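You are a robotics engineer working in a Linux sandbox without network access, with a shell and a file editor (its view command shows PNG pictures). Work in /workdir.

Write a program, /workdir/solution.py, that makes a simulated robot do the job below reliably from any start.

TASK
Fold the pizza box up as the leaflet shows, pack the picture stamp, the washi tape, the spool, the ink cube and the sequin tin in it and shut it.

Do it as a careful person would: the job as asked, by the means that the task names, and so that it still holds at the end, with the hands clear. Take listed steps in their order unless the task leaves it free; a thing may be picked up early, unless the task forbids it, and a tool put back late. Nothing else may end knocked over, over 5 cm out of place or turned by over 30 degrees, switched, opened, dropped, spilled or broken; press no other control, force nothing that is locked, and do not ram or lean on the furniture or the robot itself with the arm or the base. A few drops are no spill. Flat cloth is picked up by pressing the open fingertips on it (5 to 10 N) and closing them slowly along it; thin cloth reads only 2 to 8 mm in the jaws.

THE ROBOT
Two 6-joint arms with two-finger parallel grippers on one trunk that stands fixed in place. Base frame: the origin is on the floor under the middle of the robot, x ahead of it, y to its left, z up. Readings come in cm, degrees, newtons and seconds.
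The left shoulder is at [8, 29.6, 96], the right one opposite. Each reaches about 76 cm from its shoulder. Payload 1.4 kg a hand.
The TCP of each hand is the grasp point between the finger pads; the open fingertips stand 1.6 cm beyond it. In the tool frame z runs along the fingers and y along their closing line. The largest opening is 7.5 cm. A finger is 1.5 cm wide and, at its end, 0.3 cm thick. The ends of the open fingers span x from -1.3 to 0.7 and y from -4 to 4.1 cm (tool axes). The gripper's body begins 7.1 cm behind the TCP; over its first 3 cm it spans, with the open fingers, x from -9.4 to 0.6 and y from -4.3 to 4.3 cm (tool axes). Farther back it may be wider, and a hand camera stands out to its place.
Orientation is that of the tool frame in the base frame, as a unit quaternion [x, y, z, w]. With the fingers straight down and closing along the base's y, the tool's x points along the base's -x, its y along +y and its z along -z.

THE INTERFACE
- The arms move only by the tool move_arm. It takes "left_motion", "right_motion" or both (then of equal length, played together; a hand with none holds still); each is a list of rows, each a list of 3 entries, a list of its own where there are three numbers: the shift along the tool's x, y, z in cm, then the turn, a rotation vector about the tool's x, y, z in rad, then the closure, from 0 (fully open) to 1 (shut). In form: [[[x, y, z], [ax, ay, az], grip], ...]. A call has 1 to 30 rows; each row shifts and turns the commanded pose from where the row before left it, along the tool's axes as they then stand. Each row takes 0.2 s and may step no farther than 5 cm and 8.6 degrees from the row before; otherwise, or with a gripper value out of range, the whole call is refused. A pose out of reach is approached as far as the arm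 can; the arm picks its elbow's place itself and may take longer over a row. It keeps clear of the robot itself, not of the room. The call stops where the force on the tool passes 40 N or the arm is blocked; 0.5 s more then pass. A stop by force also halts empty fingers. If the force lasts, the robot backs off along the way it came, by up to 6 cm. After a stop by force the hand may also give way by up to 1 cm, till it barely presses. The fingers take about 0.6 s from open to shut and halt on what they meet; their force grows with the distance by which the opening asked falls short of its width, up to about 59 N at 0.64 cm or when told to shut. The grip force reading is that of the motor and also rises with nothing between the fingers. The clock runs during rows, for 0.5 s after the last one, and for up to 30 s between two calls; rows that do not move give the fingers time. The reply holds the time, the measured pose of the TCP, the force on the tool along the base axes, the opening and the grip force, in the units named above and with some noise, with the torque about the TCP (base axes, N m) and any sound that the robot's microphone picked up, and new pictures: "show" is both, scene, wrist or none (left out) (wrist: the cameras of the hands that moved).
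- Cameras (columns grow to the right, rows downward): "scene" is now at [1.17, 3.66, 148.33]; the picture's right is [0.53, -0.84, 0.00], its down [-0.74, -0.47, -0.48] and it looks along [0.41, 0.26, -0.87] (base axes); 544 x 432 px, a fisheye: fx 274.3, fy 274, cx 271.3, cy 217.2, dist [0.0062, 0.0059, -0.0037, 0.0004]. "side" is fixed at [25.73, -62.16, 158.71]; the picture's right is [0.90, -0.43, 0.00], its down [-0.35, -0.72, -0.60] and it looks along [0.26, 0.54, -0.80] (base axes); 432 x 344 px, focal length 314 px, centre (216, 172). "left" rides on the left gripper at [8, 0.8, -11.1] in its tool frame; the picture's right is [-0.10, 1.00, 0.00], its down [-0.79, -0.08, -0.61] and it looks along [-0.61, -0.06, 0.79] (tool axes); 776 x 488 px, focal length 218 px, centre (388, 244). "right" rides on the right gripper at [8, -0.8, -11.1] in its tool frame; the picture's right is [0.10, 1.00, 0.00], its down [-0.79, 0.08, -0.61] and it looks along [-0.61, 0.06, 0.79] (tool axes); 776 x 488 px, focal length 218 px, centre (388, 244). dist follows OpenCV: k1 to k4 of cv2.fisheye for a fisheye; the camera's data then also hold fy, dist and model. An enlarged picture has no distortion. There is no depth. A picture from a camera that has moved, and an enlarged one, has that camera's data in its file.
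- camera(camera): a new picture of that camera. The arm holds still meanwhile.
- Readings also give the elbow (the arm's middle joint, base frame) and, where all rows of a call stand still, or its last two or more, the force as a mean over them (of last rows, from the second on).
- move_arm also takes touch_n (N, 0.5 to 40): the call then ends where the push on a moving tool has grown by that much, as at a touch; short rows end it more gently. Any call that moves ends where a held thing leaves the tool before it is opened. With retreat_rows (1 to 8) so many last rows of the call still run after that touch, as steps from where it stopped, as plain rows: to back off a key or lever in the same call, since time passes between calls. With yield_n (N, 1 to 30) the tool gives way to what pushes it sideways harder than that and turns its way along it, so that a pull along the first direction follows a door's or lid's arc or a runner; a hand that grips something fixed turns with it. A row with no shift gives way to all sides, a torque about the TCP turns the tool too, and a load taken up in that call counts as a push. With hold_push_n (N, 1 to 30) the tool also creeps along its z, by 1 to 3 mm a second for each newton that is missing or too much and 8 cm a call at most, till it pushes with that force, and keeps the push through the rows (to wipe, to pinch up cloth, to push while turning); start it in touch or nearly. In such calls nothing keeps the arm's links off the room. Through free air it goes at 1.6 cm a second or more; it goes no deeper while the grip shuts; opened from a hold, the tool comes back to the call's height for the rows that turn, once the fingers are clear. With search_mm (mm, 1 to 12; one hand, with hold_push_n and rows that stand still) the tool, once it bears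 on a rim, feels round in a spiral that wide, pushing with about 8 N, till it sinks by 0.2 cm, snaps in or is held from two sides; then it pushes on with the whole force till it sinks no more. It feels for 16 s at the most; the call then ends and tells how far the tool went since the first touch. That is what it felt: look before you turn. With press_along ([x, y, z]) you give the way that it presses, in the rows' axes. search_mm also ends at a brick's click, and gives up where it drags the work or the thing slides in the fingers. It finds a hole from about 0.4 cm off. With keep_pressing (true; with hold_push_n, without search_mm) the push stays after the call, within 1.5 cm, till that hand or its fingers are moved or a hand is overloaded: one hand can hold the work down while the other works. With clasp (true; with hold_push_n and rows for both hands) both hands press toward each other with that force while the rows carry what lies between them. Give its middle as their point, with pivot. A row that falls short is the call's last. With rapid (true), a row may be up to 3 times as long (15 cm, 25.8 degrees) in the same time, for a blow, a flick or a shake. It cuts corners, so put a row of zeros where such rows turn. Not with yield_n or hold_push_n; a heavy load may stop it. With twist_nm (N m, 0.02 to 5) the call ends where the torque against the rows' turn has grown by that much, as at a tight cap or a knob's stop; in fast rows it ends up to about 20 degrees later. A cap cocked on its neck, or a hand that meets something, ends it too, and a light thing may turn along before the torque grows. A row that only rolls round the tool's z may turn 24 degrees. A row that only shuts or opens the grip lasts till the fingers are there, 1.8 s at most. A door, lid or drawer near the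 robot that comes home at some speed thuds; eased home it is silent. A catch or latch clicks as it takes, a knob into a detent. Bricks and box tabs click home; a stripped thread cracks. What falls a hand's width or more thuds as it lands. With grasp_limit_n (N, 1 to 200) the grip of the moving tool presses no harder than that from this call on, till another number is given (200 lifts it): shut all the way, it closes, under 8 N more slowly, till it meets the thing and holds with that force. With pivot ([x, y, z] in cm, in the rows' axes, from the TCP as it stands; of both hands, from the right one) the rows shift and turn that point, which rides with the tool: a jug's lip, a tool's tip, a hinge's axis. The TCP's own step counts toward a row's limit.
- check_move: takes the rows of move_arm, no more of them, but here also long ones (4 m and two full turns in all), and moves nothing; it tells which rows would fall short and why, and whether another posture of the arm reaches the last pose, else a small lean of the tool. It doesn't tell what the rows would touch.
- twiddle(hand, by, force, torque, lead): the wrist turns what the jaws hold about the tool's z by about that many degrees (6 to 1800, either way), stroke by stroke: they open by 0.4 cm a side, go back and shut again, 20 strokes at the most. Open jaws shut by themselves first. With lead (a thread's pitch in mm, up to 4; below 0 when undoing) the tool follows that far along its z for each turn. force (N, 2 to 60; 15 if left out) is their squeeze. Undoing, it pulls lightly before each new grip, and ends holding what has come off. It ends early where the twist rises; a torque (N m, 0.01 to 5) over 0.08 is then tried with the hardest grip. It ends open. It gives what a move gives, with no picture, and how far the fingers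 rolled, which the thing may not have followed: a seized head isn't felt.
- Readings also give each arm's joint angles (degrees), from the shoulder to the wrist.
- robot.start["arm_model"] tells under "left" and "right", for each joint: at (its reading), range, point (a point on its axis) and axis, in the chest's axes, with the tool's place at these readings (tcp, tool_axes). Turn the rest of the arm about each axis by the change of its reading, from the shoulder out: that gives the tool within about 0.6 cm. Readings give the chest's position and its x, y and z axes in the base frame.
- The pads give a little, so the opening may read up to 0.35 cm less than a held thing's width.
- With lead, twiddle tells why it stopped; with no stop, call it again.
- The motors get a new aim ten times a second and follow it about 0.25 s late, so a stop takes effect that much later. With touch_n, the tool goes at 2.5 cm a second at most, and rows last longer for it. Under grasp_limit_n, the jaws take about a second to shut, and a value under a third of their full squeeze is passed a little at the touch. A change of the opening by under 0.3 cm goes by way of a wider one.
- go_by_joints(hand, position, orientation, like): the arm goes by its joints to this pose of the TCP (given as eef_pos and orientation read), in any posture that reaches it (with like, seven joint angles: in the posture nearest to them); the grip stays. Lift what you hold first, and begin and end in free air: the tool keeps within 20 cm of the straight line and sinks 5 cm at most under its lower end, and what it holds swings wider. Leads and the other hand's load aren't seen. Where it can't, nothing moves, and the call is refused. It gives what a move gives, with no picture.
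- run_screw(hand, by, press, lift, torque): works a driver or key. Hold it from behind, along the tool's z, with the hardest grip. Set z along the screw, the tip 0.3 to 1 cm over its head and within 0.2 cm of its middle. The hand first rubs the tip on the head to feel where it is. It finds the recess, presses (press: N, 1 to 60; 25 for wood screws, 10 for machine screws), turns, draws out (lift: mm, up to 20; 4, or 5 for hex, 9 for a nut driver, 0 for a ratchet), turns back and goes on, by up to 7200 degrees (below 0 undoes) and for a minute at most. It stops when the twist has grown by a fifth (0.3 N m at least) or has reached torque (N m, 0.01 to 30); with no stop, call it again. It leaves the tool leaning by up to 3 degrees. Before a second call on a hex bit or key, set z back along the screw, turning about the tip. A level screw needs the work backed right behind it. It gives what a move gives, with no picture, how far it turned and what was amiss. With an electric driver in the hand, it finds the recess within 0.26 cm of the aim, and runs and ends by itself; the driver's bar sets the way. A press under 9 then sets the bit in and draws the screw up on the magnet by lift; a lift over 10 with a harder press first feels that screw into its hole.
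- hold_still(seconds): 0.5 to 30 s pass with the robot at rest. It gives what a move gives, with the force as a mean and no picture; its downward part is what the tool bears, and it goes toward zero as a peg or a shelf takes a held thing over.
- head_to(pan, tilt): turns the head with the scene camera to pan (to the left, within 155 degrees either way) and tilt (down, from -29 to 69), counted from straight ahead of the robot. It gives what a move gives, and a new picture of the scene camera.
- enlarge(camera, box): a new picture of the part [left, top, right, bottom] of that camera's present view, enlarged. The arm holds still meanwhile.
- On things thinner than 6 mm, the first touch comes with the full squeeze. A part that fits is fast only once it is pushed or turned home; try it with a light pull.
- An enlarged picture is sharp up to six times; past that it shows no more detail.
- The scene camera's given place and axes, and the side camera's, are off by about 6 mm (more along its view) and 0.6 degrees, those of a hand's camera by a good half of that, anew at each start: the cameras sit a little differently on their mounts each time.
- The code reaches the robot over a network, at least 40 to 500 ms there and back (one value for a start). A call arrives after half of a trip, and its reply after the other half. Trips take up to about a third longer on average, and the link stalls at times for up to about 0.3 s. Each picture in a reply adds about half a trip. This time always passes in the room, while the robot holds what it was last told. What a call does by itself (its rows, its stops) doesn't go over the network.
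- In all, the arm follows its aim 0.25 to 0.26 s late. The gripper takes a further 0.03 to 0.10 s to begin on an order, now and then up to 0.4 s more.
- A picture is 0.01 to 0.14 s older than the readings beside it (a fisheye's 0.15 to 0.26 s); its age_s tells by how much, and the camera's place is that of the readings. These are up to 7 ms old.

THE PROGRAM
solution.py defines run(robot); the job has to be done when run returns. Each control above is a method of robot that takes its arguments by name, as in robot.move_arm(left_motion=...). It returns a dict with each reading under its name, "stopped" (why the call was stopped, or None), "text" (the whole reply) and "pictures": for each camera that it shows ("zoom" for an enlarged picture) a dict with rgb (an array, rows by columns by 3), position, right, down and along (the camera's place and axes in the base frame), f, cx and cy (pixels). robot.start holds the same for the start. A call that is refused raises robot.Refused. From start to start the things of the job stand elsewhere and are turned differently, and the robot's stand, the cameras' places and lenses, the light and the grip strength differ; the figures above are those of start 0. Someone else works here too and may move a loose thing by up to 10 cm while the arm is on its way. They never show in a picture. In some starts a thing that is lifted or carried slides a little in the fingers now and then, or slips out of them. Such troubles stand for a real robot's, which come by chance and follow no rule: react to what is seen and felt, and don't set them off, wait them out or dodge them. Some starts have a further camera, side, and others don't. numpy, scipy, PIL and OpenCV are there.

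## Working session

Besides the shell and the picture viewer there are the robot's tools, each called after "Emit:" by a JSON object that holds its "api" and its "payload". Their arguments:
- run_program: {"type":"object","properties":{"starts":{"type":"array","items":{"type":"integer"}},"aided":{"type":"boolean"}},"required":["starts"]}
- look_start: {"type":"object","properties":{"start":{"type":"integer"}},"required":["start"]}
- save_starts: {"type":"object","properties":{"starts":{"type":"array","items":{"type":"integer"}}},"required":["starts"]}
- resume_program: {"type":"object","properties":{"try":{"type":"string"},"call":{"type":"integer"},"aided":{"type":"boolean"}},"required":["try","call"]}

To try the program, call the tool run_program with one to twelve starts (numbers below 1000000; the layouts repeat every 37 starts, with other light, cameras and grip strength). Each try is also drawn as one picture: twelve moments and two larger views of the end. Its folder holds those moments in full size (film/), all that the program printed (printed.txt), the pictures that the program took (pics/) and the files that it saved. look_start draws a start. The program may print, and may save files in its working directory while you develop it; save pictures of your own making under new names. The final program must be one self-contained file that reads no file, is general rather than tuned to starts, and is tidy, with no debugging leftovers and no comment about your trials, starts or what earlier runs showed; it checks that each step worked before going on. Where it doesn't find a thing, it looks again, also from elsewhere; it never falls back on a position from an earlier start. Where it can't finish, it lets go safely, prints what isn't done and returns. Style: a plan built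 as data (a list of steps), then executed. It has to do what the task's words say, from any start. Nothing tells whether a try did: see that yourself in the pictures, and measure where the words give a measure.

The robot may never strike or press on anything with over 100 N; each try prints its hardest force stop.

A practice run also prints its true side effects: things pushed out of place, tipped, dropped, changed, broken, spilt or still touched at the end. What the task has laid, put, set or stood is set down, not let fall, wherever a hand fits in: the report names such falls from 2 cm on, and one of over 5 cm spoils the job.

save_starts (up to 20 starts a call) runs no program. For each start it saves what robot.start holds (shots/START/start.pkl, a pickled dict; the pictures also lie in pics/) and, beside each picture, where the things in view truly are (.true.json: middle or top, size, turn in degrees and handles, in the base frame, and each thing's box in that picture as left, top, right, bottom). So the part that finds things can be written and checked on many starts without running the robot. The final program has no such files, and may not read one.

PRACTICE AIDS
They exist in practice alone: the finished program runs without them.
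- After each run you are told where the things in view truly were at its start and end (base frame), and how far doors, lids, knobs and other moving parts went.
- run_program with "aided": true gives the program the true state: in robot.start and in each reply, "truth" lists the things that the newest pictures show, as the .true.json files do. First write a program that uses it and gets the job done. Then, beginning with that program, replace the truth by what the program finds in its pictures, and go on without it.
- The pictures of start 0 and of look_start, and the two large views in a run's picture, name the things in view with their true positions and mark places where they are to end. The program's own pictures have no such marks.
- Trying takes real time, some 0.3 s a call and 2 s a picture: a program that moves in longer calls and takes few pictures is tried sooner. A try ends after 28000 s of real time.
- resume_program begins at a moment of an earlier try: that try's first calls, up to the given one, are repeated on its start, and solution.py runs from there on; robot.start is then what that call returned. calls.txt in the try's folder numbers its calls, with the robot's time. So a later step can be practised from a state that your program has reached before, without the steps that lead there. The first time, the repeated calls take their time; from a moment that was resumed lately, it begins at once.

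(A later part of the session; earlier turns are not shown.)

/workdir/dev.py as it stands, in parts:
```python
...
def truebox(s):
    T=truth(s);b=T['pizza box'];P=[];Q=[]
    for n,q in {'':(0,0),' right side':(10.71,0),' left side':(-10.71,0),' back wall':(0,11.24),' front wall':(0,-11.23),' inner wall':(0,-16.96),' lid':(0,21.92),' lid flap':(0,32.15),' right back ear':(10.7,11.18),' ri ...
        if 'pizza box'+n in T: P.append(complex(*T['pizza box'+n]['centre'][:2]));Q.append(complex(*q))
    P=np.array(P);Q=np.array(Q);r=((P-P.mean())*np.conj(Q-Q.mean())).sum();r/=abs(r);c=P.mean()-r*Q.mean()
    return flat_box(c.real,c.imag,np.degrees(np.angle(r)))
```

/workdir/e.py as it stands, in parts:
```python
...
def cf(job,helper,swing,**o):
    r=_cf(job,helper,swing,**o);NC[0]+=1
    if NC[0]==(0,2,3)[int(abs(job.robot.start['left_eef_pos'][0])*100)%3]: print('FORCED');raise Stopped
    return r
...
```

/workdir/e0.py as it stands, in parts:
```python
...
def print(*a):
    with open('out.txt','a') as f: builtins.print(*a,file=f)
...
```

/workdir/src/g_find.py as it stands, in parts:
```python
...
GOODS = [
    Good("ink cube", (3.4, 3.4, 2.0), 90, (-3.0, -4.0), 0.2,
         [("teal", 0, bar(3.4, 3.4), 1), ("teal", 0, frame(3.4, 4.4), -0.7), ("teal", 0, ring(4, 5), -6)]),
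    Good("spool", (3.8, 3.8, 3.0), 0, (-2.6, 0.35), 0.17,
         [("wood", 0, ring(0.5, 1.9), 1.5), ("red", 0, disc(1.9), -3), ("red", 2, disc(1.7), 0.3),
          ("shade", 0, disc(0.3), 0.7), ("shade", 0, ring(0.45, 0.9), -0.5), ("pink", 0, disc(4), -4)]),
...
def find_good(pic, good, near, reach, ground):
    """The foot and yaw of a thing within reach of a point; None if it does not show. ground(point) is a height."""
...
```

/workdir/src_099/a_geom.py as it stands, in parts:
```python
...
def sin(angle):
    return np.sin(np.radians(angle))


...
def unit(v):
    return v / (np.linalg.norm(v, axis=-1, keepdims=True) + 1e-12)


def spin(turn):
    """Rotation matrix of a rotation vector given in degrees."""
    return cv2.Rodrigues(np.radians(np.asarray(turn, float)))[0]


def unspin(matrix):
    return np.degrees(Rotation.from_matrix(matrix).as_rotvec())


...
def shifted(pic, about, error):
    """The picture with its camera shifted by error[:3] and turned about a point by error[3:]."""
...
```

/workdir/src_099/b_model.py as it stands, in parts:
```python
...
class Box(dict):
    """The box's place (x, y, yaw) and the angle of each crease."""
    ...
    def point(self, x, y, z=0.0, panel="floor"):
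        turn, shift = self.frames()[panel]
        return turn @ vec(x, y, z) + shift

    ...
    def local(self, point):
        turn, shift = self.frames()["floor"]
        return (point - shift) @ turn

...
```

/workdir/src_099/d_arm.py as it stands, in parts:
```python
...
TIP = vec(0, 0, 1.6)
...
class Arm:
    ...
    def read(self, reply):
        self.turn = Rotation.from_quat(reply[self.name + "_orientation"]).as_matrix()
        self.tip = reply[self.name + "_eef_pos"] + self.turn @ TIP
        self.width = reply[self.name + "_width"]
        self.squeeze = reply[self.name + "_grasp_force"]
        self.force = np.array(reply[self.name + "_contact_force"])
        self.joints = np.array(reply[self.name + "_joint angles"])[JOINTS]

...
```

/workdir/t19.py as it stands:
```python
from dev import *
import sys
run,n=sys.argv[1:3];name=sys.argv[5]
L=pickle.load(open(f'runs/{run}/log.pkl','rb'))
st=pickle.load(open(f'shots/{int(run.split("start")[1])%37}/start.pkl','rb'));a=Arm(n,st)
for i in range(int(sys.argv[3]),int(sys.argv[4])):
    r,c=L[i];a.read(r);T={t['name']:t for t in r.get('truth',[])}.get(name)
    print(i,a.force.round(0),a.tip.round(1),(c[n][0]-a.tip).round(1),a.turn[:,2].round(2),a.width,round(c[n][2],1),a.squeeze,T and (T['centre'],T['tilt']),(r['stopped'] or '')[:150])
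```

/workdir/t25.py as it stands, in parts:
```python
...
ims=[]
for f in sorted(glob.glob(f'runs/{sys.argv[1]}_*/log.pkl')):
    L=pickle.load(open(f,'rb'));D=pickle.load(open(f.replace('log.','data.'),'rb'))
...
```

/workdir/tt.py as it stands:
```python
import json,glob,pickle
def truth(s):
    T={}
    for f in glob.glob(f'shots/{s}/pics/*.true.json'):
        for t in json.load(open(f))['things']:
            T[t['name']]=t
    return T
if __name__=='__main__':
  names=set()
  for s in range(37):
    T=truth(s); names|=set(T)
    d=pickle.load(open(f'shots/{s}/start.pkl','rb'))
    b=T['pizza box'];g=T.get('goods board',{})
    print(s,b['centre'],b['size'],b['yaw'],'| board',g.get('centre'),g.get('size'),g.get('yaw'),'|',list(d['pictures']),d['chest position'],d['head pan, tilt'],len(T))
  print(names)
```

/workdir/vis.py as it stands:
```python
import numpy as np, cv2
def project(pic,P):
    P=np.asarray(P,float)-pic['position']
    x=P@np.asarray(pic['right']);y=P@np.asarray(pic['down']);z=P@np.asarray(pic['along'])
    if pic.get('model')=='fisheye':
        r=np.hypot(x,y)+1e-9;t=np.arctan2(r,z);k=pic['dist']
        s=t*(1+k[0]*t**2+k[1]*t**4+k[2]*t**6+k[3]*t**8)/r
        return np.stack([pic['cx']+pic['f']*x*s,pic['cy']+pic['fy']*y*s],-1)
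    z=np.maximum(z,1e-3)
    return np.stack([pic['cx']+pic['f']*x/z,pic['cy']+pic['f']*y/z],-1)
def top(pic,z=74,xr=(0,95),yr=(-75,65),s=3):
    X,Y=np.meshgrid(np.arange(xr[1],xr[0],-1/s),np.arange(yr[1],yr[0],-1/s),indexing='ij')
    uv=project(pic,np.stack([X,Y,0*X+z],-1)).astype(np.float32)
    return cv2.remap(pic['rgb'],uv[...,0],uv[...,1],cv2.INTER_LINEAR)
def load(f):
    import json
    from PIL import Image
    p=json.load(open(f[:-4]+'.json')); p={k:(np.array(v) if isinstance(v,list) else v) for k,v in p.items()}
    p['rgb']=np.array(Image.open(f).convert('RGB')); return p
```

View /workdir/pics/m.png

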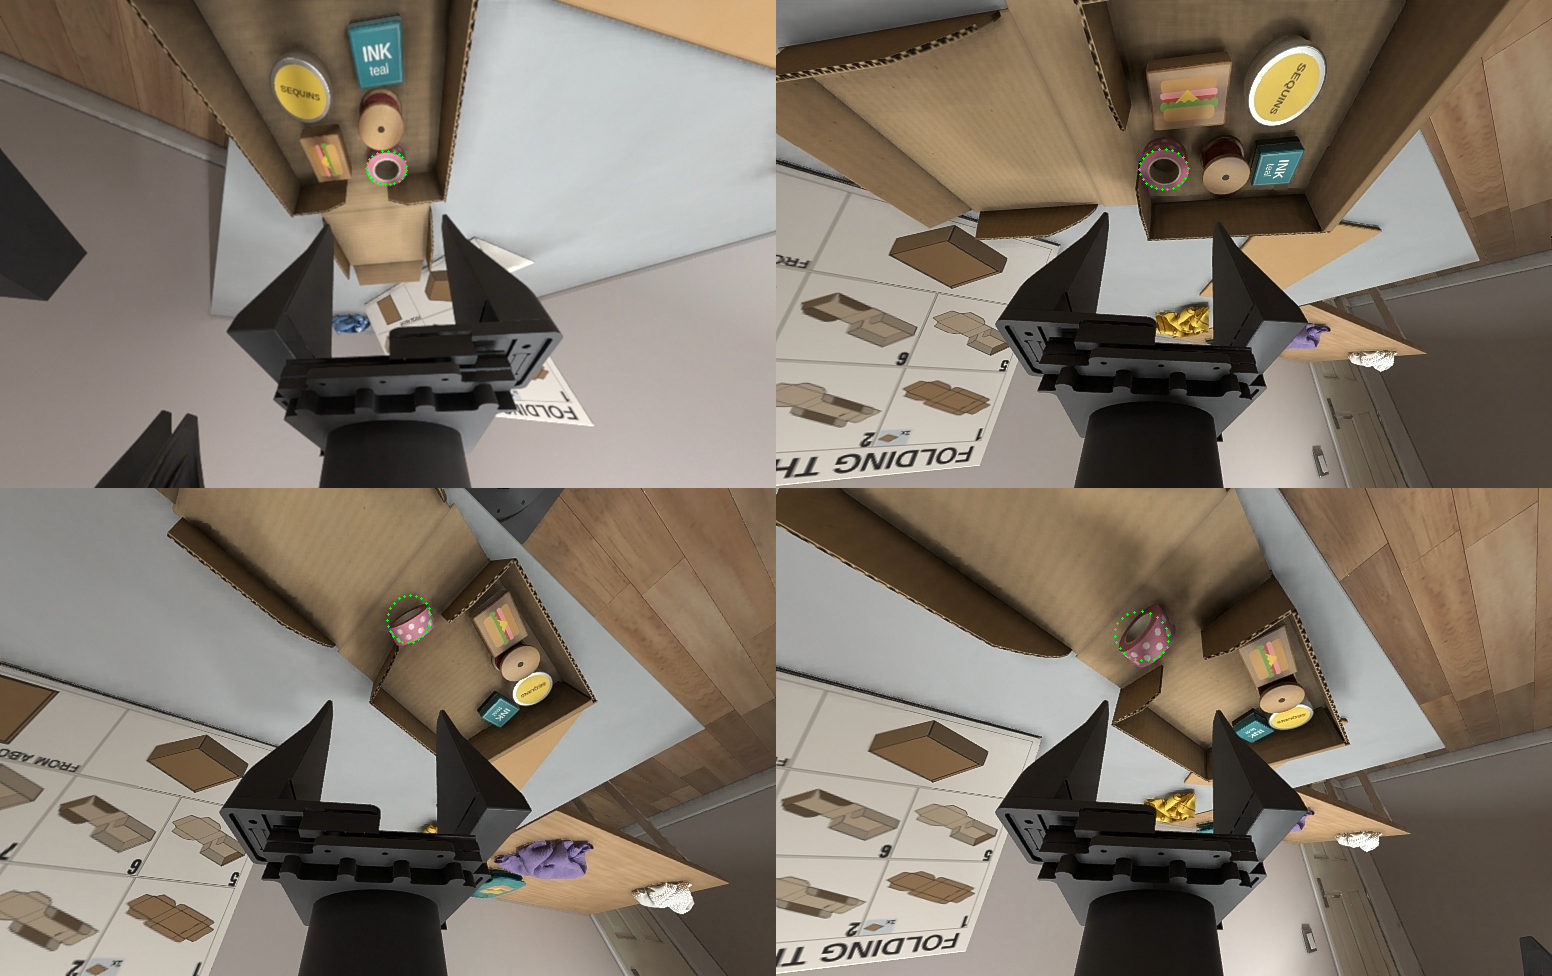

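```bash
cd /workdir && cat > t28.py <<'E'
# picks: opening, lag at the bottom, in-hand error
from dev import *
import sys
for f in sorted(glob.glob(f'runs/{sys.argv[1]}_*/log.pkl')):
    L=pickle.load(open(f,'rb'));D=pickle.load(open(f.replace('log.','data.'),'rb'));o=[]
    for k,d in enumerate(D):
        T={t['name']:t for t in d['truth']};B=T.get('pizza box');n=d['arm']
        for g in GOODS:
            if B and g.name in T and T[g.name]['centre'][2]>80 and d['width']<5:
                box=Box(d['box']);tip=box.local(d['tip']+d['error'][:3]);R=spin(-Z*box['yaw'])@spin(d['error'][3:])@d['turn']
                fw=unit(-R[:,0]*(1,1,0));lean=np.degrees(np.arccos(-R[2,2]))
                p=(np.array(T[g.name]['centre'])-B['centre']+Z*.14)@spin(Z*B['yaw'])-Z*g.size[2]/2
                nominal=-fw*(sin(lean)-.5)-Z*(.35+.6*sin(lean));off=p-tip-nominal
                def lag(i):
                    r,c=L[i];t=r[n+'_eef_pos']+Rotation.from_quat(r[n+'_orientation']).as_matrix()@TIP;return t[2]-c[n][0][2],r[n+'_contact_force'][2]
                i=d['call']
                o.append(f"{n[0]} {g.name[:3]} w{d['width']:.2f} f%+.1f z%+.1f t{T[g.name]['tilt']}"%(off@fw,off[2])+' [%.1f/%.0f %.1f/%.0f]'%(*lag(i-4),*lag(i+1)))
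    print(f[14:-8],' | '.join(o))
E
python3 t28.py 100
```

```text
10 l ink w3.36 f+0.4 z+0.3 t0 [0.0/0 0.0/1] | l spo w3.69 f+0.4 z-0.2 t0 [-0.0/1 0.2/4] | l spo w3.62 f+0.0 z+0.2 t0 [-0.0/1 -0.1/1] | r was w4.09 f-0.2 z+0.2 t2 [0.1/1 0.0/1] | l seq w4.29 f+0.4 z-0.5 t12 [-0.1/1 0.4/5] | l pic w3.56 f+0.3 z-0.1 t0 [-0.1/1 0.1/2] | r spo w3.67 f-0.0 z+0.3 t0 [-0.1/0 0.0/2]
16 l ink w3.36 f+0.7 z+0.3 t1 [0.1/1 -0.1/-0] | l spo w3.70 f-0.3 z-0.0 t1 [0.1/2 0.1/1] | l seq w4.26 f-0.4 z-0.0 t6 [0.2/1 0.1/2] | l pic w3.56 f-0.5 z-0.2 t1 [0.3/1 0.2/2] | l was w4.07 f-0.5 z-0.3 t1 [0.4/1 -0.2/-0]
17 r spo w3.65 f-0.6 z-0.0 t12 [0.2/1 0.1/5] | l seq w4.29 f+0.3 z-0.4 t1 [0.2/2 0.4/5] | l pic w3.52 f-0.3 z-0.4 t1 [0.2/2 0.5/6] | l ink w3.38 f+0.3 z-0.2 t0 [0.1/2 0.2/3] | l was w4.07 f+0.3 z-0.0 t1 [0.0/-1 0.2/1]
21 r ink w3.38 f-0.3 z+0.0 t6 [0.0/1 0.1/1] | r spo w3.70 f+0.0 z+0.1 t6 [-0.0/1 0.0/1] | r was w4.09 f-0.7 z+0.2 t12 [0.3/1 0.6/11] | l seq w4.32 f+0.3 z-0.0 t1 [-0.1/2 0.0/3] | l pic w3.58 f+0.2 z+0.0 t1 [-0.1/2 -0.0/3]
22 l ink w3.37 f+0.2 z-0.3 t1 [0.2/1 0.3/3] | l spo w3.67 f+0.0 z-0.1 t2 [-0.0/-1 0.2/2] | r was w4.11 f-0.3 z+0.3 t11 [-0.1/2 0.0/5] | l seq w4.26 f+0.6 z-0.5 t2 [0.1/-2 0.5/7] | l pic w3.56 f-0.0 z-0.3 t2 [0.2/2 0.3/5]
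24 l ink w3.39 f+0.8 z-0.2 t1 [0.1/2 0.3/3] | l spo w3.68 f+0.0 z-0.2 t1 [0.1/-1 0.2/2] | l seq w4.27 f+0.2 z-0.3 t1 [0.0/-1 0.3/3] | l pic w3.57 f-0.1 z-0.3 t1 [0.0/1 0.2/4] | l was w4.01 f+0.4 z-0.4 t0 [0.0/2 0.3/4] | r was w4.07 f+0.5 z+0.3 t1 [-0.3/6 -0.3/5]
25 l spo w3.62 f+0.1 z-0.2 t2 [0.1/1 0.1/4] | l spo w3.60 f-0.7 z-0.3 t7 [0.1/1 0.2/3] | l seq w4.27 f+0.1 z-0.0 t6 [-0.0/7 0.1/-1] | l pic w3.59 f+0.0 z-0.1 t1 [0.2/1 0.2/2] | l ink w3.39 f+0.3 z-0.2 t7 [0.1/2 0.4/5] | l was w4.16 f+0.1 z+0.0 t1 [0.1/1 0.1/0]
26 r ink w3.38 f-0.8 z+0.1 t2 [0.1/1 0.1/1] | r spo w3.54 f-1.2 z+0.4 t11 [0.3/1 0.1/1] | r spo w3.65 f-0.1 z+0.0 t0 [0.1/-2 0.2/1] | r seq w4.27 f-0.6 z+0.3 t0 [0.2/2 0.2/1] | l pic w3.53 f+0.1 z-0.4 t0 [0.3/1 0.4/3] | l was w3.99 f+0.2 z-0.9 t1 [0.4/0 0.7/7] | l was w3.95 f+0.2 z-0.9 t1 [0.4/1 0.7/6] | l was w3.98 f+0.1 z-1.2 t0 [0.5/1 0.7/4] | l was w4.01 f+0.5 z-1.0 t0 [0.1/1 0.3/3] | r was w4.33 f-2.5 z-6.5 t23 [0.3/0 0.0/-0] | r pic w4.33 f+1.2 z-9.2 t25 [0.3/0 0.0/-0]
27 r was w4.07 f-1.5 z+0.6 t12 [0.5/4 0.0/1] | r was w4.12 f+0.2 z+0.2 t0 [0.1/1 0.2/1] | l seq w4.31 f+0.4 z-0.6 t1 [0.2/2 0.6/3] | l ink w3.34 f+0.8 z-0.9 t2 [0.4/1 0.6/10] | r ink w3.37 f-0.3 z-0.1 t0 [0.2/2 0.1/4] | r ink w3.40 f+0.7 z+0.1 t1 [0.0/0 0.0/0] | l spo w3.63 f+0.3 z-0.2 t1 [-0.3/2 0.2/7] | l pic w3.54 f+0.2 z+0.1 t1 [-0.2/1 -0.1/4]
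34 r ink w3.37 f-0.7 z+0.1 t1 [0.2/1 0.1/1] | r spo w3.56 f-1.0 z+0.3 t12 [0.5/3 0.1/1] | r spo w3.63 f+0.0 z+0.2 t0 [0.0/0 0.1/1] | r was w3.86 f-2.1 z+0.7 t13 [0.3/4 0.5/-4] | r seq w4.26 f-0.6 z+0.7 t0 [0.3/4 0.1/1]
35 r ink w3.40 f+0.3 z-0.1 t0 [0.2/2 0.3/1] | r spo w3.61 f-0.4 z-0.1 t0 [0.3/1 0.3/2] | r was w4.06 f-0.8 z+0.3 t6 [0.4/1 0.3/2] | r seq w4.26 f-0.1 z+0.1 t0 [0.3/0 0.3/1] | r pic w3.57 f-0.5 z+0.3 t1 [0.4/0 0.4/0]
9 r spo w3.71 f-0.2 z+0.2 t7 [-0.2/1 -0.0/1] | r was w4.03 f-0.1 z+0.3 t6 [0.0/1 0.0/1] | l seq w4.27 f+0.2 z-0.1 t0 [0.0/1 0.1/4] | l pic w3.58 f+0.1 z+0.1 t1 [-0.1/0 -0.1/2] | l ink w3.38 f+0.8 z+0.0 t1 [-0.1/-0 0.0/3]
```

```bash
cd /workdir && cat > t29.py <<'E'
from dev import *
import sys
A=[];B=[]
for f in sorted(glob.glob(f'runs/{sys.argv[1]}_*/data.pkl')):
    D=pickle.load(open(f,'rb'));o={'left':[],'right':[]}
    for k,d in enumerate(D):
        c=d['commands'][d['arm']];e=np.r_[d['tip']-c[0],unspin(d['turn']@c[1].T)]
        (A if k<18 else B).append(e)
        if k>=18:o[d['arm']].append(e)
    for n in o:
        e=np.array(o[n]);print(f[14:-9],n[0],' '.join('%+.1f'%z for z in e[::3,2]))
np.set_printoptions(precision=2,suppress=True)
for a in (A,B): print(np.mean(a,0),np.std(a,0))
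E
python3 t29.py 100; python3 - <<'E'
import pickle
L=pickle.load(open('/workdir/runs/100_start26/log.pkl','rb'))
print(L[303][0]['text'][:900]); print([k for k in L[303][0]])
E
```

```text
10 l +0.2 +0.1 +0.4 -0.1 -0.1 -0.2 -0.1 +0.1 -0.1 -0.4 -0.0
10 r +0.1 -0.1 +0.2 +0.0 +0.1 +0.3 +0.2 +0.1 +0.1 +0.2 +0.2 +0.3 +0.3 -0.0 +0.0 -0.1 -0.1 -0.0 -0.0 -0.1 -0.1 -0.0 -0.0 +0.0 -0.1 +0.1
16 l -0.1 -0.0 -0.1 +0.1 +0.0 -0.1 +0.2 -0.1 +0.1 -0.2 +0.0
16 r -0.0 -0.0 +0.1 +0.3 -0.2 +0.1 -0.1 +0.0 -0.2 -0.1 +0.1 -0.2 +0.1 +0.1 +0.2 +0.1 +0.2 +0.1 -0.1 -0.1 -0.2 +0.0 -0.5 -0.3 -0.1 -0.0
17 l +0.2 -0.2 +0.1 -0.2 -0.0 +0.1 +0.0 +0.1 -0.1 -0.1 -0.1
17 r +0.0 +0.1 +0.1 +0.1 -0.1 -0.4 +0.3 +0.3 -0.0 -0.0 +0.0 +0.0 -0.1 -0.1 -0.2 -0.3 -0.1 +0.1 +0.0 -0.3 -0.4 -0.1
21 l +0.0 -0.2 -0.1 -0.1 -0.2 -0.3 -0.1 -0.2 -0.4
21 r +0.3 +0.1 +0.1 -0.3 -0.2 -0.4 +0.3 +0.1 +0.2 +0.2 +0.0 -0.0 -0.0 +0.0 +0.1 -0.0 +0.2 +0.0 -0.2 +0.1 +0.3 -0.1
22 l -0.1 -0.1 -0.1 +0.2 -0.2 +0.2 -0.0 -0.1 +0.0
22 r +0.1 -0.1 -0.1 +0.2 -0.0 +0.2 +0.1 -0.1 -0.2 -0.0 -0.1 -0.2 -0.2 -0.2 -0.1 -0.0 +0.1 +0.0 -0.1 +0.1 +0.0 -0.0 -0.3 -0.4
24 l +0.2 -0.1 -0.2 -0.2 -0.3 -0.0 +0.0 -0.1 -0.3 -0.0 -0.0 -0.2 -0.1
24 r +0.0 -0.1 -0.1 -0.1 -0.0 -0.1 +0.1 +0.1 -0.0 -0.3 -0.2 -0.2 -0.0 -0.4 -0.4 -0.4 -0.3 -0.5 +0.2 +0.1
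25 l +0.2 -0.3 -0.1 -0.2 +0.1 +0.0 -0.2 +0.0 -0.1 +0.0 +0.0 -0.2 +0.0
25 r +0.1 +0.1 +0.1 +0.0 +0.1 -0.3 +0.3 +0.2 -0.0 +0.1 +0.0 -0.0 +0.2 +0.1 +0.2 -0.2 -0.0 -0.1 +0.1 -0.0 -0.0 -0.0 +0.4 +0.4 +0.1 +0.1 +0.1 -0.0 -0.2 -0.1 +0.0 -0.1 -0.2
26 l +0.1 -0.1 +0.0 +0.2 +0.4 -0.1
26 r +0.1 -0.1 +0.2 +0.3 -0.0 +0.1 +0.0 +0.1 -0.0 +0.0 -0.2 -0.1 +0.2 -0.3 -0.1 +0.0 -0.2 +0.0 -0.1 +0.0 +0.1 +0.1 +0.3 +0.1
27 l +0.2 +0.3 -0.4 -0.2 -0.3
27 r +0.2 +0.1 -0.0 +0.2 +0.0 +0.0 -0.1 -0.0 -0.0 -0.0 +0.1 +0.1 -0.1 +0.1 -0.0 +0.1 +0.0 -0.1 -0.1 +0.1 -0.1 -0.1 +0.2 +0.0 +0.1 +0.1 +0.2
34 l -0.1 -0.0 +0.1
34 r -0.2 +0.1 -0.2 -0.0 -0.1 +0.0 -0.0 -0.1 +0.2 -0.0 +0.1 +0.3 +0.1 -0.1 +0.0 +0.1 +0.0 -0.1 -0.2 +0.1 -0.0 -0.1 -0.0
35 l +0.2 -0.0 -0.2 +0.0 -0.3 -0.0 -0.3
35 r +0.1 +0.1 -0.1 +0.0 -0.0 -0.1 -0.1 -0.1 -0.2 +0.0 -0.1 -0.1 +0.1 +0.0 -0.0 -0.0 +0.1 +0.1 +0.3 +0.1 +0.2 +0.0 +0.2 +0.2 +0.3 +0.3 +0.2
9 l -0.1 -0.1 -0.2 -0.1 -0.4 -0.2 -0.3 -0.3 -0.4 -0.3 -0.5
9 r -0.0 -0.2 -0.1 -0.0 -0.2 -0.1 -0.1 -0.3 -0.3 -0.1 -0.0 -0.3 -0.0 +0.2 +0.2 +0.2 -0.2 -0.4 -0.4 -0.1 +0.0 +0.3 +0.1 -0.2 +0.0 -0.0
[-0.02 -0.02 -0.02  0.01  0.05 -0.04] [0.11 0.11 0.12 0.21 0.23 0.23]
[-0.03  0.   -0.02  0.05  0.05 -0.05] [0.15 0.15 0.17 0.3  0.29 0.25]
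clock: 887.9
left_eef_pos: [31.96, 41.97, 98.96]
left_orientation: [-0.173, 0.968, 0.036, 0.179]
left_contact_force: [2.9, 1.1, 1.0]
left_moment: [-0.03, -0.01, 0.03]
left_width: 7.48
left_grasp_force: 0.1
left_joint angles: [-24.8, -6.8, 0.0, 108.9, 57.0, 88.9, -4.2]
left_elbow: [5.04, 29.28, 122.14]
right_eef_pos: [40.98, -7.92, 77.31]
right_orientation: [-0.05, 0.96, 0.275, 0.011]
right_contact_force: [2.1, 3.5, 6.4]
right_moment: [-0.56, -0.48, 0.04]
right_width: 5.65
right_grasp_force: 0.1
right_joint angles: [19.1, 44.9, 0.0, 97.6, 26.3, 59.9, 16.3]
right_elbow: [25.27, -22.98, 114.67]
right joints allow a turn about the tool's z of: [100.0, -140.0]
chest position: [-0.0, 0.03, 96.0]
chest axes: [[1.0, 0.0, 0.0002], [0.0, 1.0, -0.0001], [-0.0002, 0.0001, 1.0]]
head pan, tilt: [-0.1, 62.0]
stops so far: 1, the hardest at 40 N
stopped in row 4 (right hand): the held thing left the to
['stopped', 'text', 'clock', 'left_eef_pos', 'left_orientation', 'left_contact_force', 'left_moment', 'left_width', 'left_grasp_force', 'left_joint angles', 'left_elbow', 'right_eef_pos', 'right_orientation', 'right_contact_force', 'right_moment', 'right_width', 'right_grasp_force', 'right_joint angles', 'right_elbow', "right joints allow a turn about the tool's z of", 'chest position', 'chest axes', 'head pan, tilt', 'stops so far', 'stopped in row 4 (right hand)', 'truth']
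```

```bash
cd /workdir && cat > t30.py <<'E'
# goods that left the hand in the air, in any run
from dev import *
import sys
n=0
for f in sorted(glob.glob('runs/*/log.pkl')):
    if int(f[5:8])<60: continue
    L=pickle.load(open(f,'rb'));up={}
    for i,(r,c) in enumerate(L):
        K={t['name']:t for t in r.get('truth',[])}
        for g in GOODS:
            if g.name not in K: continue
            t=K[g.name];p=np.array(t['centre']);a=min(('left','right'),key=lambda a:np.linalg.norm(r[a+'_eef_pos']-p))
            if p[2]>79 and g.name not in up: up[g.name]=(a,i);n+=1
            elif p[2]<78 and g.name in up:
                a,j=up.pop(g.name)
                if np.linalg.norm(r[a+'_eef_pos']-p)>4.5 or t['tilt']>30: print(f[5:-8],g.name,a,j,i,p,t['tilt'],r[a+'_eef_pos'],'w',L[j][0][a+'_width'],r[a+'_width'],(r['stopped'] or '')[:50],r.get('heard'))
print(n,'lifts')
E
python3 t30.py
```

```text
083_start8 spool left 54 57 [ 41.  -17.8  76.5] 74 [41.54, -16.81, 76.61] w 3.6 3.3  None
091_start1 spool left 401 404 [45.8  3.2 76.6] 40 [46.04, 3.8, 77.06] w 3.72 3.67  None
096_start35 sequin tin right 615 620 [23.6 -5.  75.4] 0 [22.33, -4.84, 87.87] w 4.24 7.48  None
098_start10 spool right 553 556 [ 46.  -12.7  76.6] 34 [46.08, -13.05, 76.63] w 3.56 3.54  None
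098_start10 sequin tin left 600 609 [47.6 -7.2 75.4] 0 [31.9, 41.99, 98.44] w 4.23 7.53  None
098_start34 picture stamp left 830 831 [34.5  7.6 75.9] 0 [37.12, -2.54, 86.16] w 3.51 1.51 stopped in row 8 (left hand): the held thing left  None
098_start9 washi tape right 761 764 [52.8 13.1 76.9] 90 [48.39, 10.41, 82.17] w 4.01 5.03  None
098_start9 washi tape left 824 825 [52.6  4.8 74.9] 180 [49.83, -4.4, 84.93] w 4.34 2.6 stopped in row 10 (left hand): the held thing left None
098_start9 washi tape left 833 836 [ 47.5 -12.1  75.5] 180 [47.4, -11.16, 77.13] w 4.12 4.12  None
100_start21 washi tape right 538 541 [ 39.9 -19.6  76.3] 42 [39.66, -18.75, 77.03] w 4.09 4.04  None
100_start26 washi tape right 660 662 [ 38.7 -12.3  76.5] 91 [36.75, -9.64, 87.68] w 4.34 2.75  None
100_start26 picture stamp right 660 662 [34.4 -4.6 75.8] 3 [36.75, -9.64, 87.68] w 4.34 2.75  None
100_start34 washi tape right 545 549 [ 34.7 -22.   76.4] 84 [35.38, -23.92, 77.21] w 3.86 2.69 stopped in row 11 (right hand): the held thing lef None
238 lifts
```

```bash
cd /workdir && python3 t19.py 098_start34 left 827 833 'picture stamp'; echo; python3 t19.py 098_start9 right 759 766 'washi tape'; echo;  python3 t19.py 098_start9 left 821 827 'washi tape'; echo; python3 t19.py 100_start21 right 535 544 'washi tape'
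```

```text
827 [-3.  1.  0.] [35.1 10.7 82.2] [-0.2  0.1  0.4] [ 0.44 -0.12 -0.89] 7.49 7.5 0.1 ([34.1, 11.4, 75.9], 0) 
828 [-1.  1.  1.] [34.2 11.7 75.3] [-0.1  0.3  0.4] [ 0.44 -0.11 -0.89] 6.01 6.0 0.1 ([34.1, 11.4, 75.9], 0) 
829 [-0. -0. -0.] [34.3 11.7 75.3] [-0.2  0.3  0.4] [ 0.44 -0.11 -0.89] 3.51 0 13.6 ([34.1, 11.4, 75.9], 0) 
830 [ 1. -2. -2.] [34.3 11.8 82.6] [-0.2  0.2  0.5] [ 0.44 -0.11 -0.89] 3.51 0 13.3 ([34.1, 11.5, 83.1], 0) 
831 [ 5. -5.  1.] [37.7 -2.9 84.7] [ -6.6 -18.5  -1.6] [ 0.34 -0.25 -0.91] 1.51 0 0.1 ([34.5, 7.6, 75.9], 0) stopped in row 8 (left hand): the held thing left the tool; the commanded pose is now the measured one
832 [-6. 13. -2.] [ 30.9 -21.4  83.5] [ 0.1 -0.  -0.3] [ 0.11 -0.4  -0.91] 0.07 0.0 0.1 ([34.5, 7.6, 75.9], 0) 

759 [1. 0. 2.] [ 48.1 -15.5  82.3] [ 0.3 -0.  -0.1] [ 0.01  0.36 -0.93] 3.97 0 14.4 ([48.0, -16.2, 81.0], 6) 
760 [-2. -1. 15.] [ 48.1 -15.3  75.9] [ 0.3 -0.2 -0.7] [ 0.01  0.37 -0.93] 4.01 0 17.0 ([48.1, -15.9, 75.2], 0) 
761 [-5. -4.  7.] [50.9 13.4 83.5] [-0.8 -1.1 -1.3] [ 0.38  0.39 -0.84] 4.01 0 16.7 ([50.1, 11.6, 80.6], 7) 
762 [-3. -2. 15.] [52.  14.2 84.5] [-1.9 -2.  -2.2] [ 0.41  0.43 -0.8 ] 4.01 0 16.2 ([50.3, 11.7, 80.1], 12) 
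763 [ 1. -0. 14.] [52.3 14.  77.4] [-2.3 -1.7 -2.1] [ 0.42  0.42 -0.81] 4.03 0 17.5 ([52.8, 13.0, 78.2], 67) 
764 [-6. -6.  0.] [48.8 10.9 80.7] [1.2 1.3 2.5] [ 0.28  0.3  -0.91] 5.03 5.0 0.1 ([52.8, 13.1, 76.9], 90) 
765 [-7. -7. -2.] [46.8  9.3 76.8] [-14.8 -51.3  20.6] [ 0.2   0.23 -0.95] 5.03 7.5 0.1 ([52.8, 13.1, 76.9], 90) stopped in row 1 (right hand): the force on the tool passed its limit at 40 N (the readings are from after the stop); the commanded pose is now the me

821 [-2.  2.  0.] [53.3 13.  81.8] [ 0.1  0.1 -0.1] [ 0.51  0.02 -0.86] 7.53 7.5 0.0 ([52.8, 13.1, 76.9], 90) 
822 [-0. -1.  2.] [54.4 12.7 76.2] [ 0.2  0.2 -0.2] [ 0.51  0.03 -0.86] 6.61 6.6 0.0 ([52.8, 13.1, 76.9], 90) 
823 [ 1. -1.  0.] [54.4 12.7 76.1] [ 0.2  0.2 -0.1] [ 0.51  0.02 -0.86] 4.34 0 14.5 ([53.1, 12.6, 76.8], 90) 
824 [-0. -0. -4.] [54.2 12.8 83.4] [0.4 0.1 0.1] [ 0.51  0.02 -0.86] 4.34 0 15.1 ([52.8, 12.7, 84.0], 90) 
825 [ 4. -2. -0.] [50.3 -5.  83.5] [-3.1 -6.8 -0.1] [ 0.29 -0.39 -0.87] 2.6 0 0.1 ([52.6, 4.8, 74.9], 180) stopped in row 10 (left hand): the held thing left the tool; the commanded pose is now the measured one
826 [-11.  10.  -1.] [ 47.1 -11.8  83.6] [ 0.1 -0.  -0.2] [ 0.14 -0.49 -0.86] 0.0 0.0 13.8 ([52.6, 4.8, 74.9], 180) 

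535 [ 4.  5. -0.] [56.  11.2 83.6] [ 0.1 -0.1 -0. ] [ 0.55  0.36 -0.75] 7.51 7.5 0.1 ([56.2, 9.7, 75.7], 0) 
536 [-5. -3.  1.] [56.7 11.5 76.8] [ 0.1 -0.3 -0.3] [ 0.55  0.36 -0.75] 6.6 6.6 0.1 ([56.2, 9.7, 75.7], 0) 
537 [-4. -3.  0.] [56.6 11.5 76.8] [ 0.1 -0.4 -0.3] [ 0.55  0.36 -0.75] 4.09 0 10.5 ([56.1, 10.0, 76.0], 0) 
538 [ 8.  6. -2.] [56.6 11.4 84.3] [ 0.1 -0.2 -0.2] [ 0.55  0.36 -0.75] 4.09 0 11.4 ([55.9, 9.9, 83.4], 0) 
539 [ 6.  4. -2.] [ 39.7 -19.   83.1] [-0.1 -0.2 -0.1] [ 0.13 -0.41 -0.9 ] 4.09 0 11.2 ([39.7, -19.0, 83.4], 12) 
540 [1. 1. 2.] [ 39.7 -19.2  82.3] [-0.1 -0.2 -0.2] [ 0.14 -0.41 -0.9 ] 4.09 0 10.7 ([39.7, -19.2, 82.7], 12) 
541 [-2. -1. 11.] [ 39.9 -19.4  75.6] [-0.2  0.  -0.6] [ 0.13 -0.42 -0.9 ] 4.04 0 14.2 ([39.9, -19.6, 76.3], 42) 
542 [-4. -2. -1.] [ 39.8 -19.4  83.1] [-0.2 -0.  -0.1] [ 0.13 -0.42 -0.9 ] 5.11 5.1 0.1 ([39.9, -19.6, 76.3], 42) 
543 [-4. -0. -0.] [ 40.  -19.6  86.4] [-0.2 -0.2 -0.1] [ 0.06  0.01 -1.  ] 7.46 7.5 0.1 ([39.9, -19.6, 76.3], 42) 
```

```bash
cd /workdir && cat > t31.py <<'E'
# in-hand offset as seen vs truth
from dev import *
import sys
A=[]
for f in sorted(glob.glob(f'runs/{sys.argv[1]}_*/log.pkl')):
    L=pickle.load(open(f,'rb'));D=pickle.load(open(f.replace('log.','data.'),'rb'));o=[]
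    for k,d in enumerate(D):
        T={t['name']:t for t in d['truth']};B=T.get('pizza box');n=d['arm']
        for g in GOODS:
            if B and g.name in T and T[g.name]['centre'][2]>80 and d['width']<5 and T[g.name]['tilt']<20:
                box=Box(d['box']);tip=d['tip']+d['error'][:3];R=spin(d['error'][3:])@d['turn']
                fw=unit(-R[:,0]*(1,1,0));lean=np.degrees(np.arccos(-R[2,2]))
                p=box.point(*((np.array(T[g.name]['centre'])-B['centre']+Z*.14)@spin(Z*B['yaw'])-Z*g.size[2]/2))
                nominal=tip-fw*(sin(lean)-.5)-Z*(.35+.6*sin(lean));off=p-nominal
                pic=shifted(dict(d['pic'],rgb=cv2.imdecode(d['pic']['rgb'],1)),d['tip'],d['error'])
                found=find_good(pic,g,nominal,1,lambda p:nominal[2])
                s=(found[0]-nominal)@fw if found else np.nan
                r,c=L[d['call']+2];K={t['name']:t for t in r['truth']}
                q=np.nan
                if g.name in K and K[g.name]['centre'][2]<77:
                    q=(box.point(*((np.array(K[g.name]['centre'])-B['centre'])@spin(Z*B['yaw'])))-box.point(*g.slot))@fw
                o.append(f"{g.name[:3]} t{T[g.name]['tilt']} f%+.1f s%+.1f p%+.1f"%(off@fw,s,q));A.append((off@fw,off[2],s,q,T[g.name]['tilt']))
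    print(f[14:-8],' | '.join(o))
A=np.array(A);A=A[np.isfinite(A).all(1)];print(len(A),A.mean(0).round(2),A.std(0).round(2),'f-s',(A[:,0]-A[:,2]).std().round(2),'p-s',(A[:,3]-A[:,2]).std().round(2));print(np.corrcoef(A.T).round(2))
E
python3 t31.py 100
```

```text
10 ink t0 f+0.4 s-1.5 p+0.3 | spo t0 f+0.4 s-0.5 p+0.7 | spo t0 f+0.0 s+0.4 p+0.1 | was t2 f-0.2 s+0.1 p-0.6 | seq t12 f+0.4 s+nan p+0.5 | pic t0 f+0.3 s+0.5 p+0.0 | spo t0 f-0.0 s+0.1 p-0.6
16 ink t1 f+0.7 s-1.3 p+0.6 | spo t1 f-0.3 s-0.2 p+0.4 | seq t6 f-0.4 s-0.5 p-0.5 | pic t1 f-0.5 s-0.9 p-0.4 | was t1 f-0.5 s-1.1 p-0.0
17 spo t12 f-0.6 s-0.3 p-0.5 | seq t1 f+0.3 s-0.4 p+0.0 | pic t1 f-0.3 s-1.2 p-0.5 | ink t0 f+0.3 s-1.1 p+0.4 | was t1 f+0.3 s+0.0 p+0.6
21 ink t6 f-0.3 s-0.9 p-0.5 | spo t6 f+0.0 s+0.5 p-0.9 | was t12 f-0.7 s+0.1 p+0.1 | seq t1 f+0.3 s+0.1 p+0.2 | pic t1 f+0.2 s+0.5 p+0.1
22 ink t1 f+0.2 s-1.4 p+0.3 | spo t2 f+0.0 s-0.3 p+0.6 | was t11 f-0.3 s+0.5 p+0.5 | seq t2 f+0.6 s-0.3 p+0.6 | pic t2 f-0.0 s-0.7 p+0.4
24 ink t1 f+0.8 s-1.2 p+0.8 | spo t1 f+0.0 s-0.5 p+0.5 | seq t1 f+0.2 s-0.4 p+0.1 | pic t1 f-0.1 s-0.5 p-0.0 | was t0 f+0.4 s-0.3 p+1.0 | was t1 f+0.5 s+0.7 p-0.1
25 spo t2 f+0.1 s-0.2 p+0.2 | spo t7 f-0.7 s-0.8 p-0.3 | seq t6 f+0.1 s+0.0 p+0.2 | pic t1 f+0.0 s-0.3 p+0.3 | ink t7 f+0.3 s-1.4 p-0.0 | was t1 f+0.1 s-0.2 p+0.3
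26 ink t2 f-0.8 s-1.6 p-0.7 | spo t11 f-1.2 s+0.5 p-2.0 | spo t0 f-0.1 s-0.2 p-0.7 | seq t0 f-0.6 s-0.1 p-0.5 | pic t0 f+0.1 s-1.2 p+0.1 | was t1 f+0.2 s-1.2 p+nan | was t1 f+0.2 s-2.0 p+nan | was t0 f+0.1 s-1.8 p+nan | was t0 f+0.5 s-1.0 p+1.1
27 was t12 f-1.5 s+0.1 p-1.9 | was t0 f+0.2 s+0.5 p-0.2 | seq t1 f+0.4 s-0.7 p+0.5 | ink t2 f+0.8 s-2.4 p+1.1 | ink t0 f-0.3 s-1.8 p-0.6 | ink t1 f+0.7 s-0.5 p+0.4 | spo t1 f+0.3 s+0.2 p+0.3 | pic t1 f+0.2 s+0.3 p+0.3
34 ink t1 f-0.7 s-1.2 p-0.6 | spo t12 f-1.0 s-0.0 p-1.7 | spo t0 f+0.0 s+0.3 p-0.6 | was t13 f-2.1 s-0.6 p-2.4 | seq t0 f-0.6 s-0.0 p-0.8
35 ink t0 f+0.3 s-0.9 p+0.3 | spo t0 f-0.4 s-0.5 p-0.4 | was t6 f-0.8 s-0.4 p-0.3 | seq t0 f-0.1 s-0.1 p-0.2 | pic t1 f-0.5 s-0.0 p+0.1
9 spo t7 f-0.2 s+0.7 p-0.4 | was t6 f-0.1 s+0.2 p-0.9 | seq t0 f+0.2 s+0.1 p+0.3 | pic t1 f+0.1 s+0.2 p-0.0 | ink t1 f+0.8 s-1.3 p+0.7
67 [-0.07 -0.02 -0.39 -0.08  2.67] [0.54 0.32 0.67 0.69 3.72] f-s 0.92 p-s 1.07
[[ 1.   -0.54 -0.15  0.82 -0.63]
 [-0.54  1.    0.47 -0.64  0.38]
 [-0.15  0.47  1.   -0.24  0.2 ]
 [ 0.82 -0.64 -0.24  1.   -0.56]
 [-0.63  0.38  0.2  -0.56  1.  ]]
```

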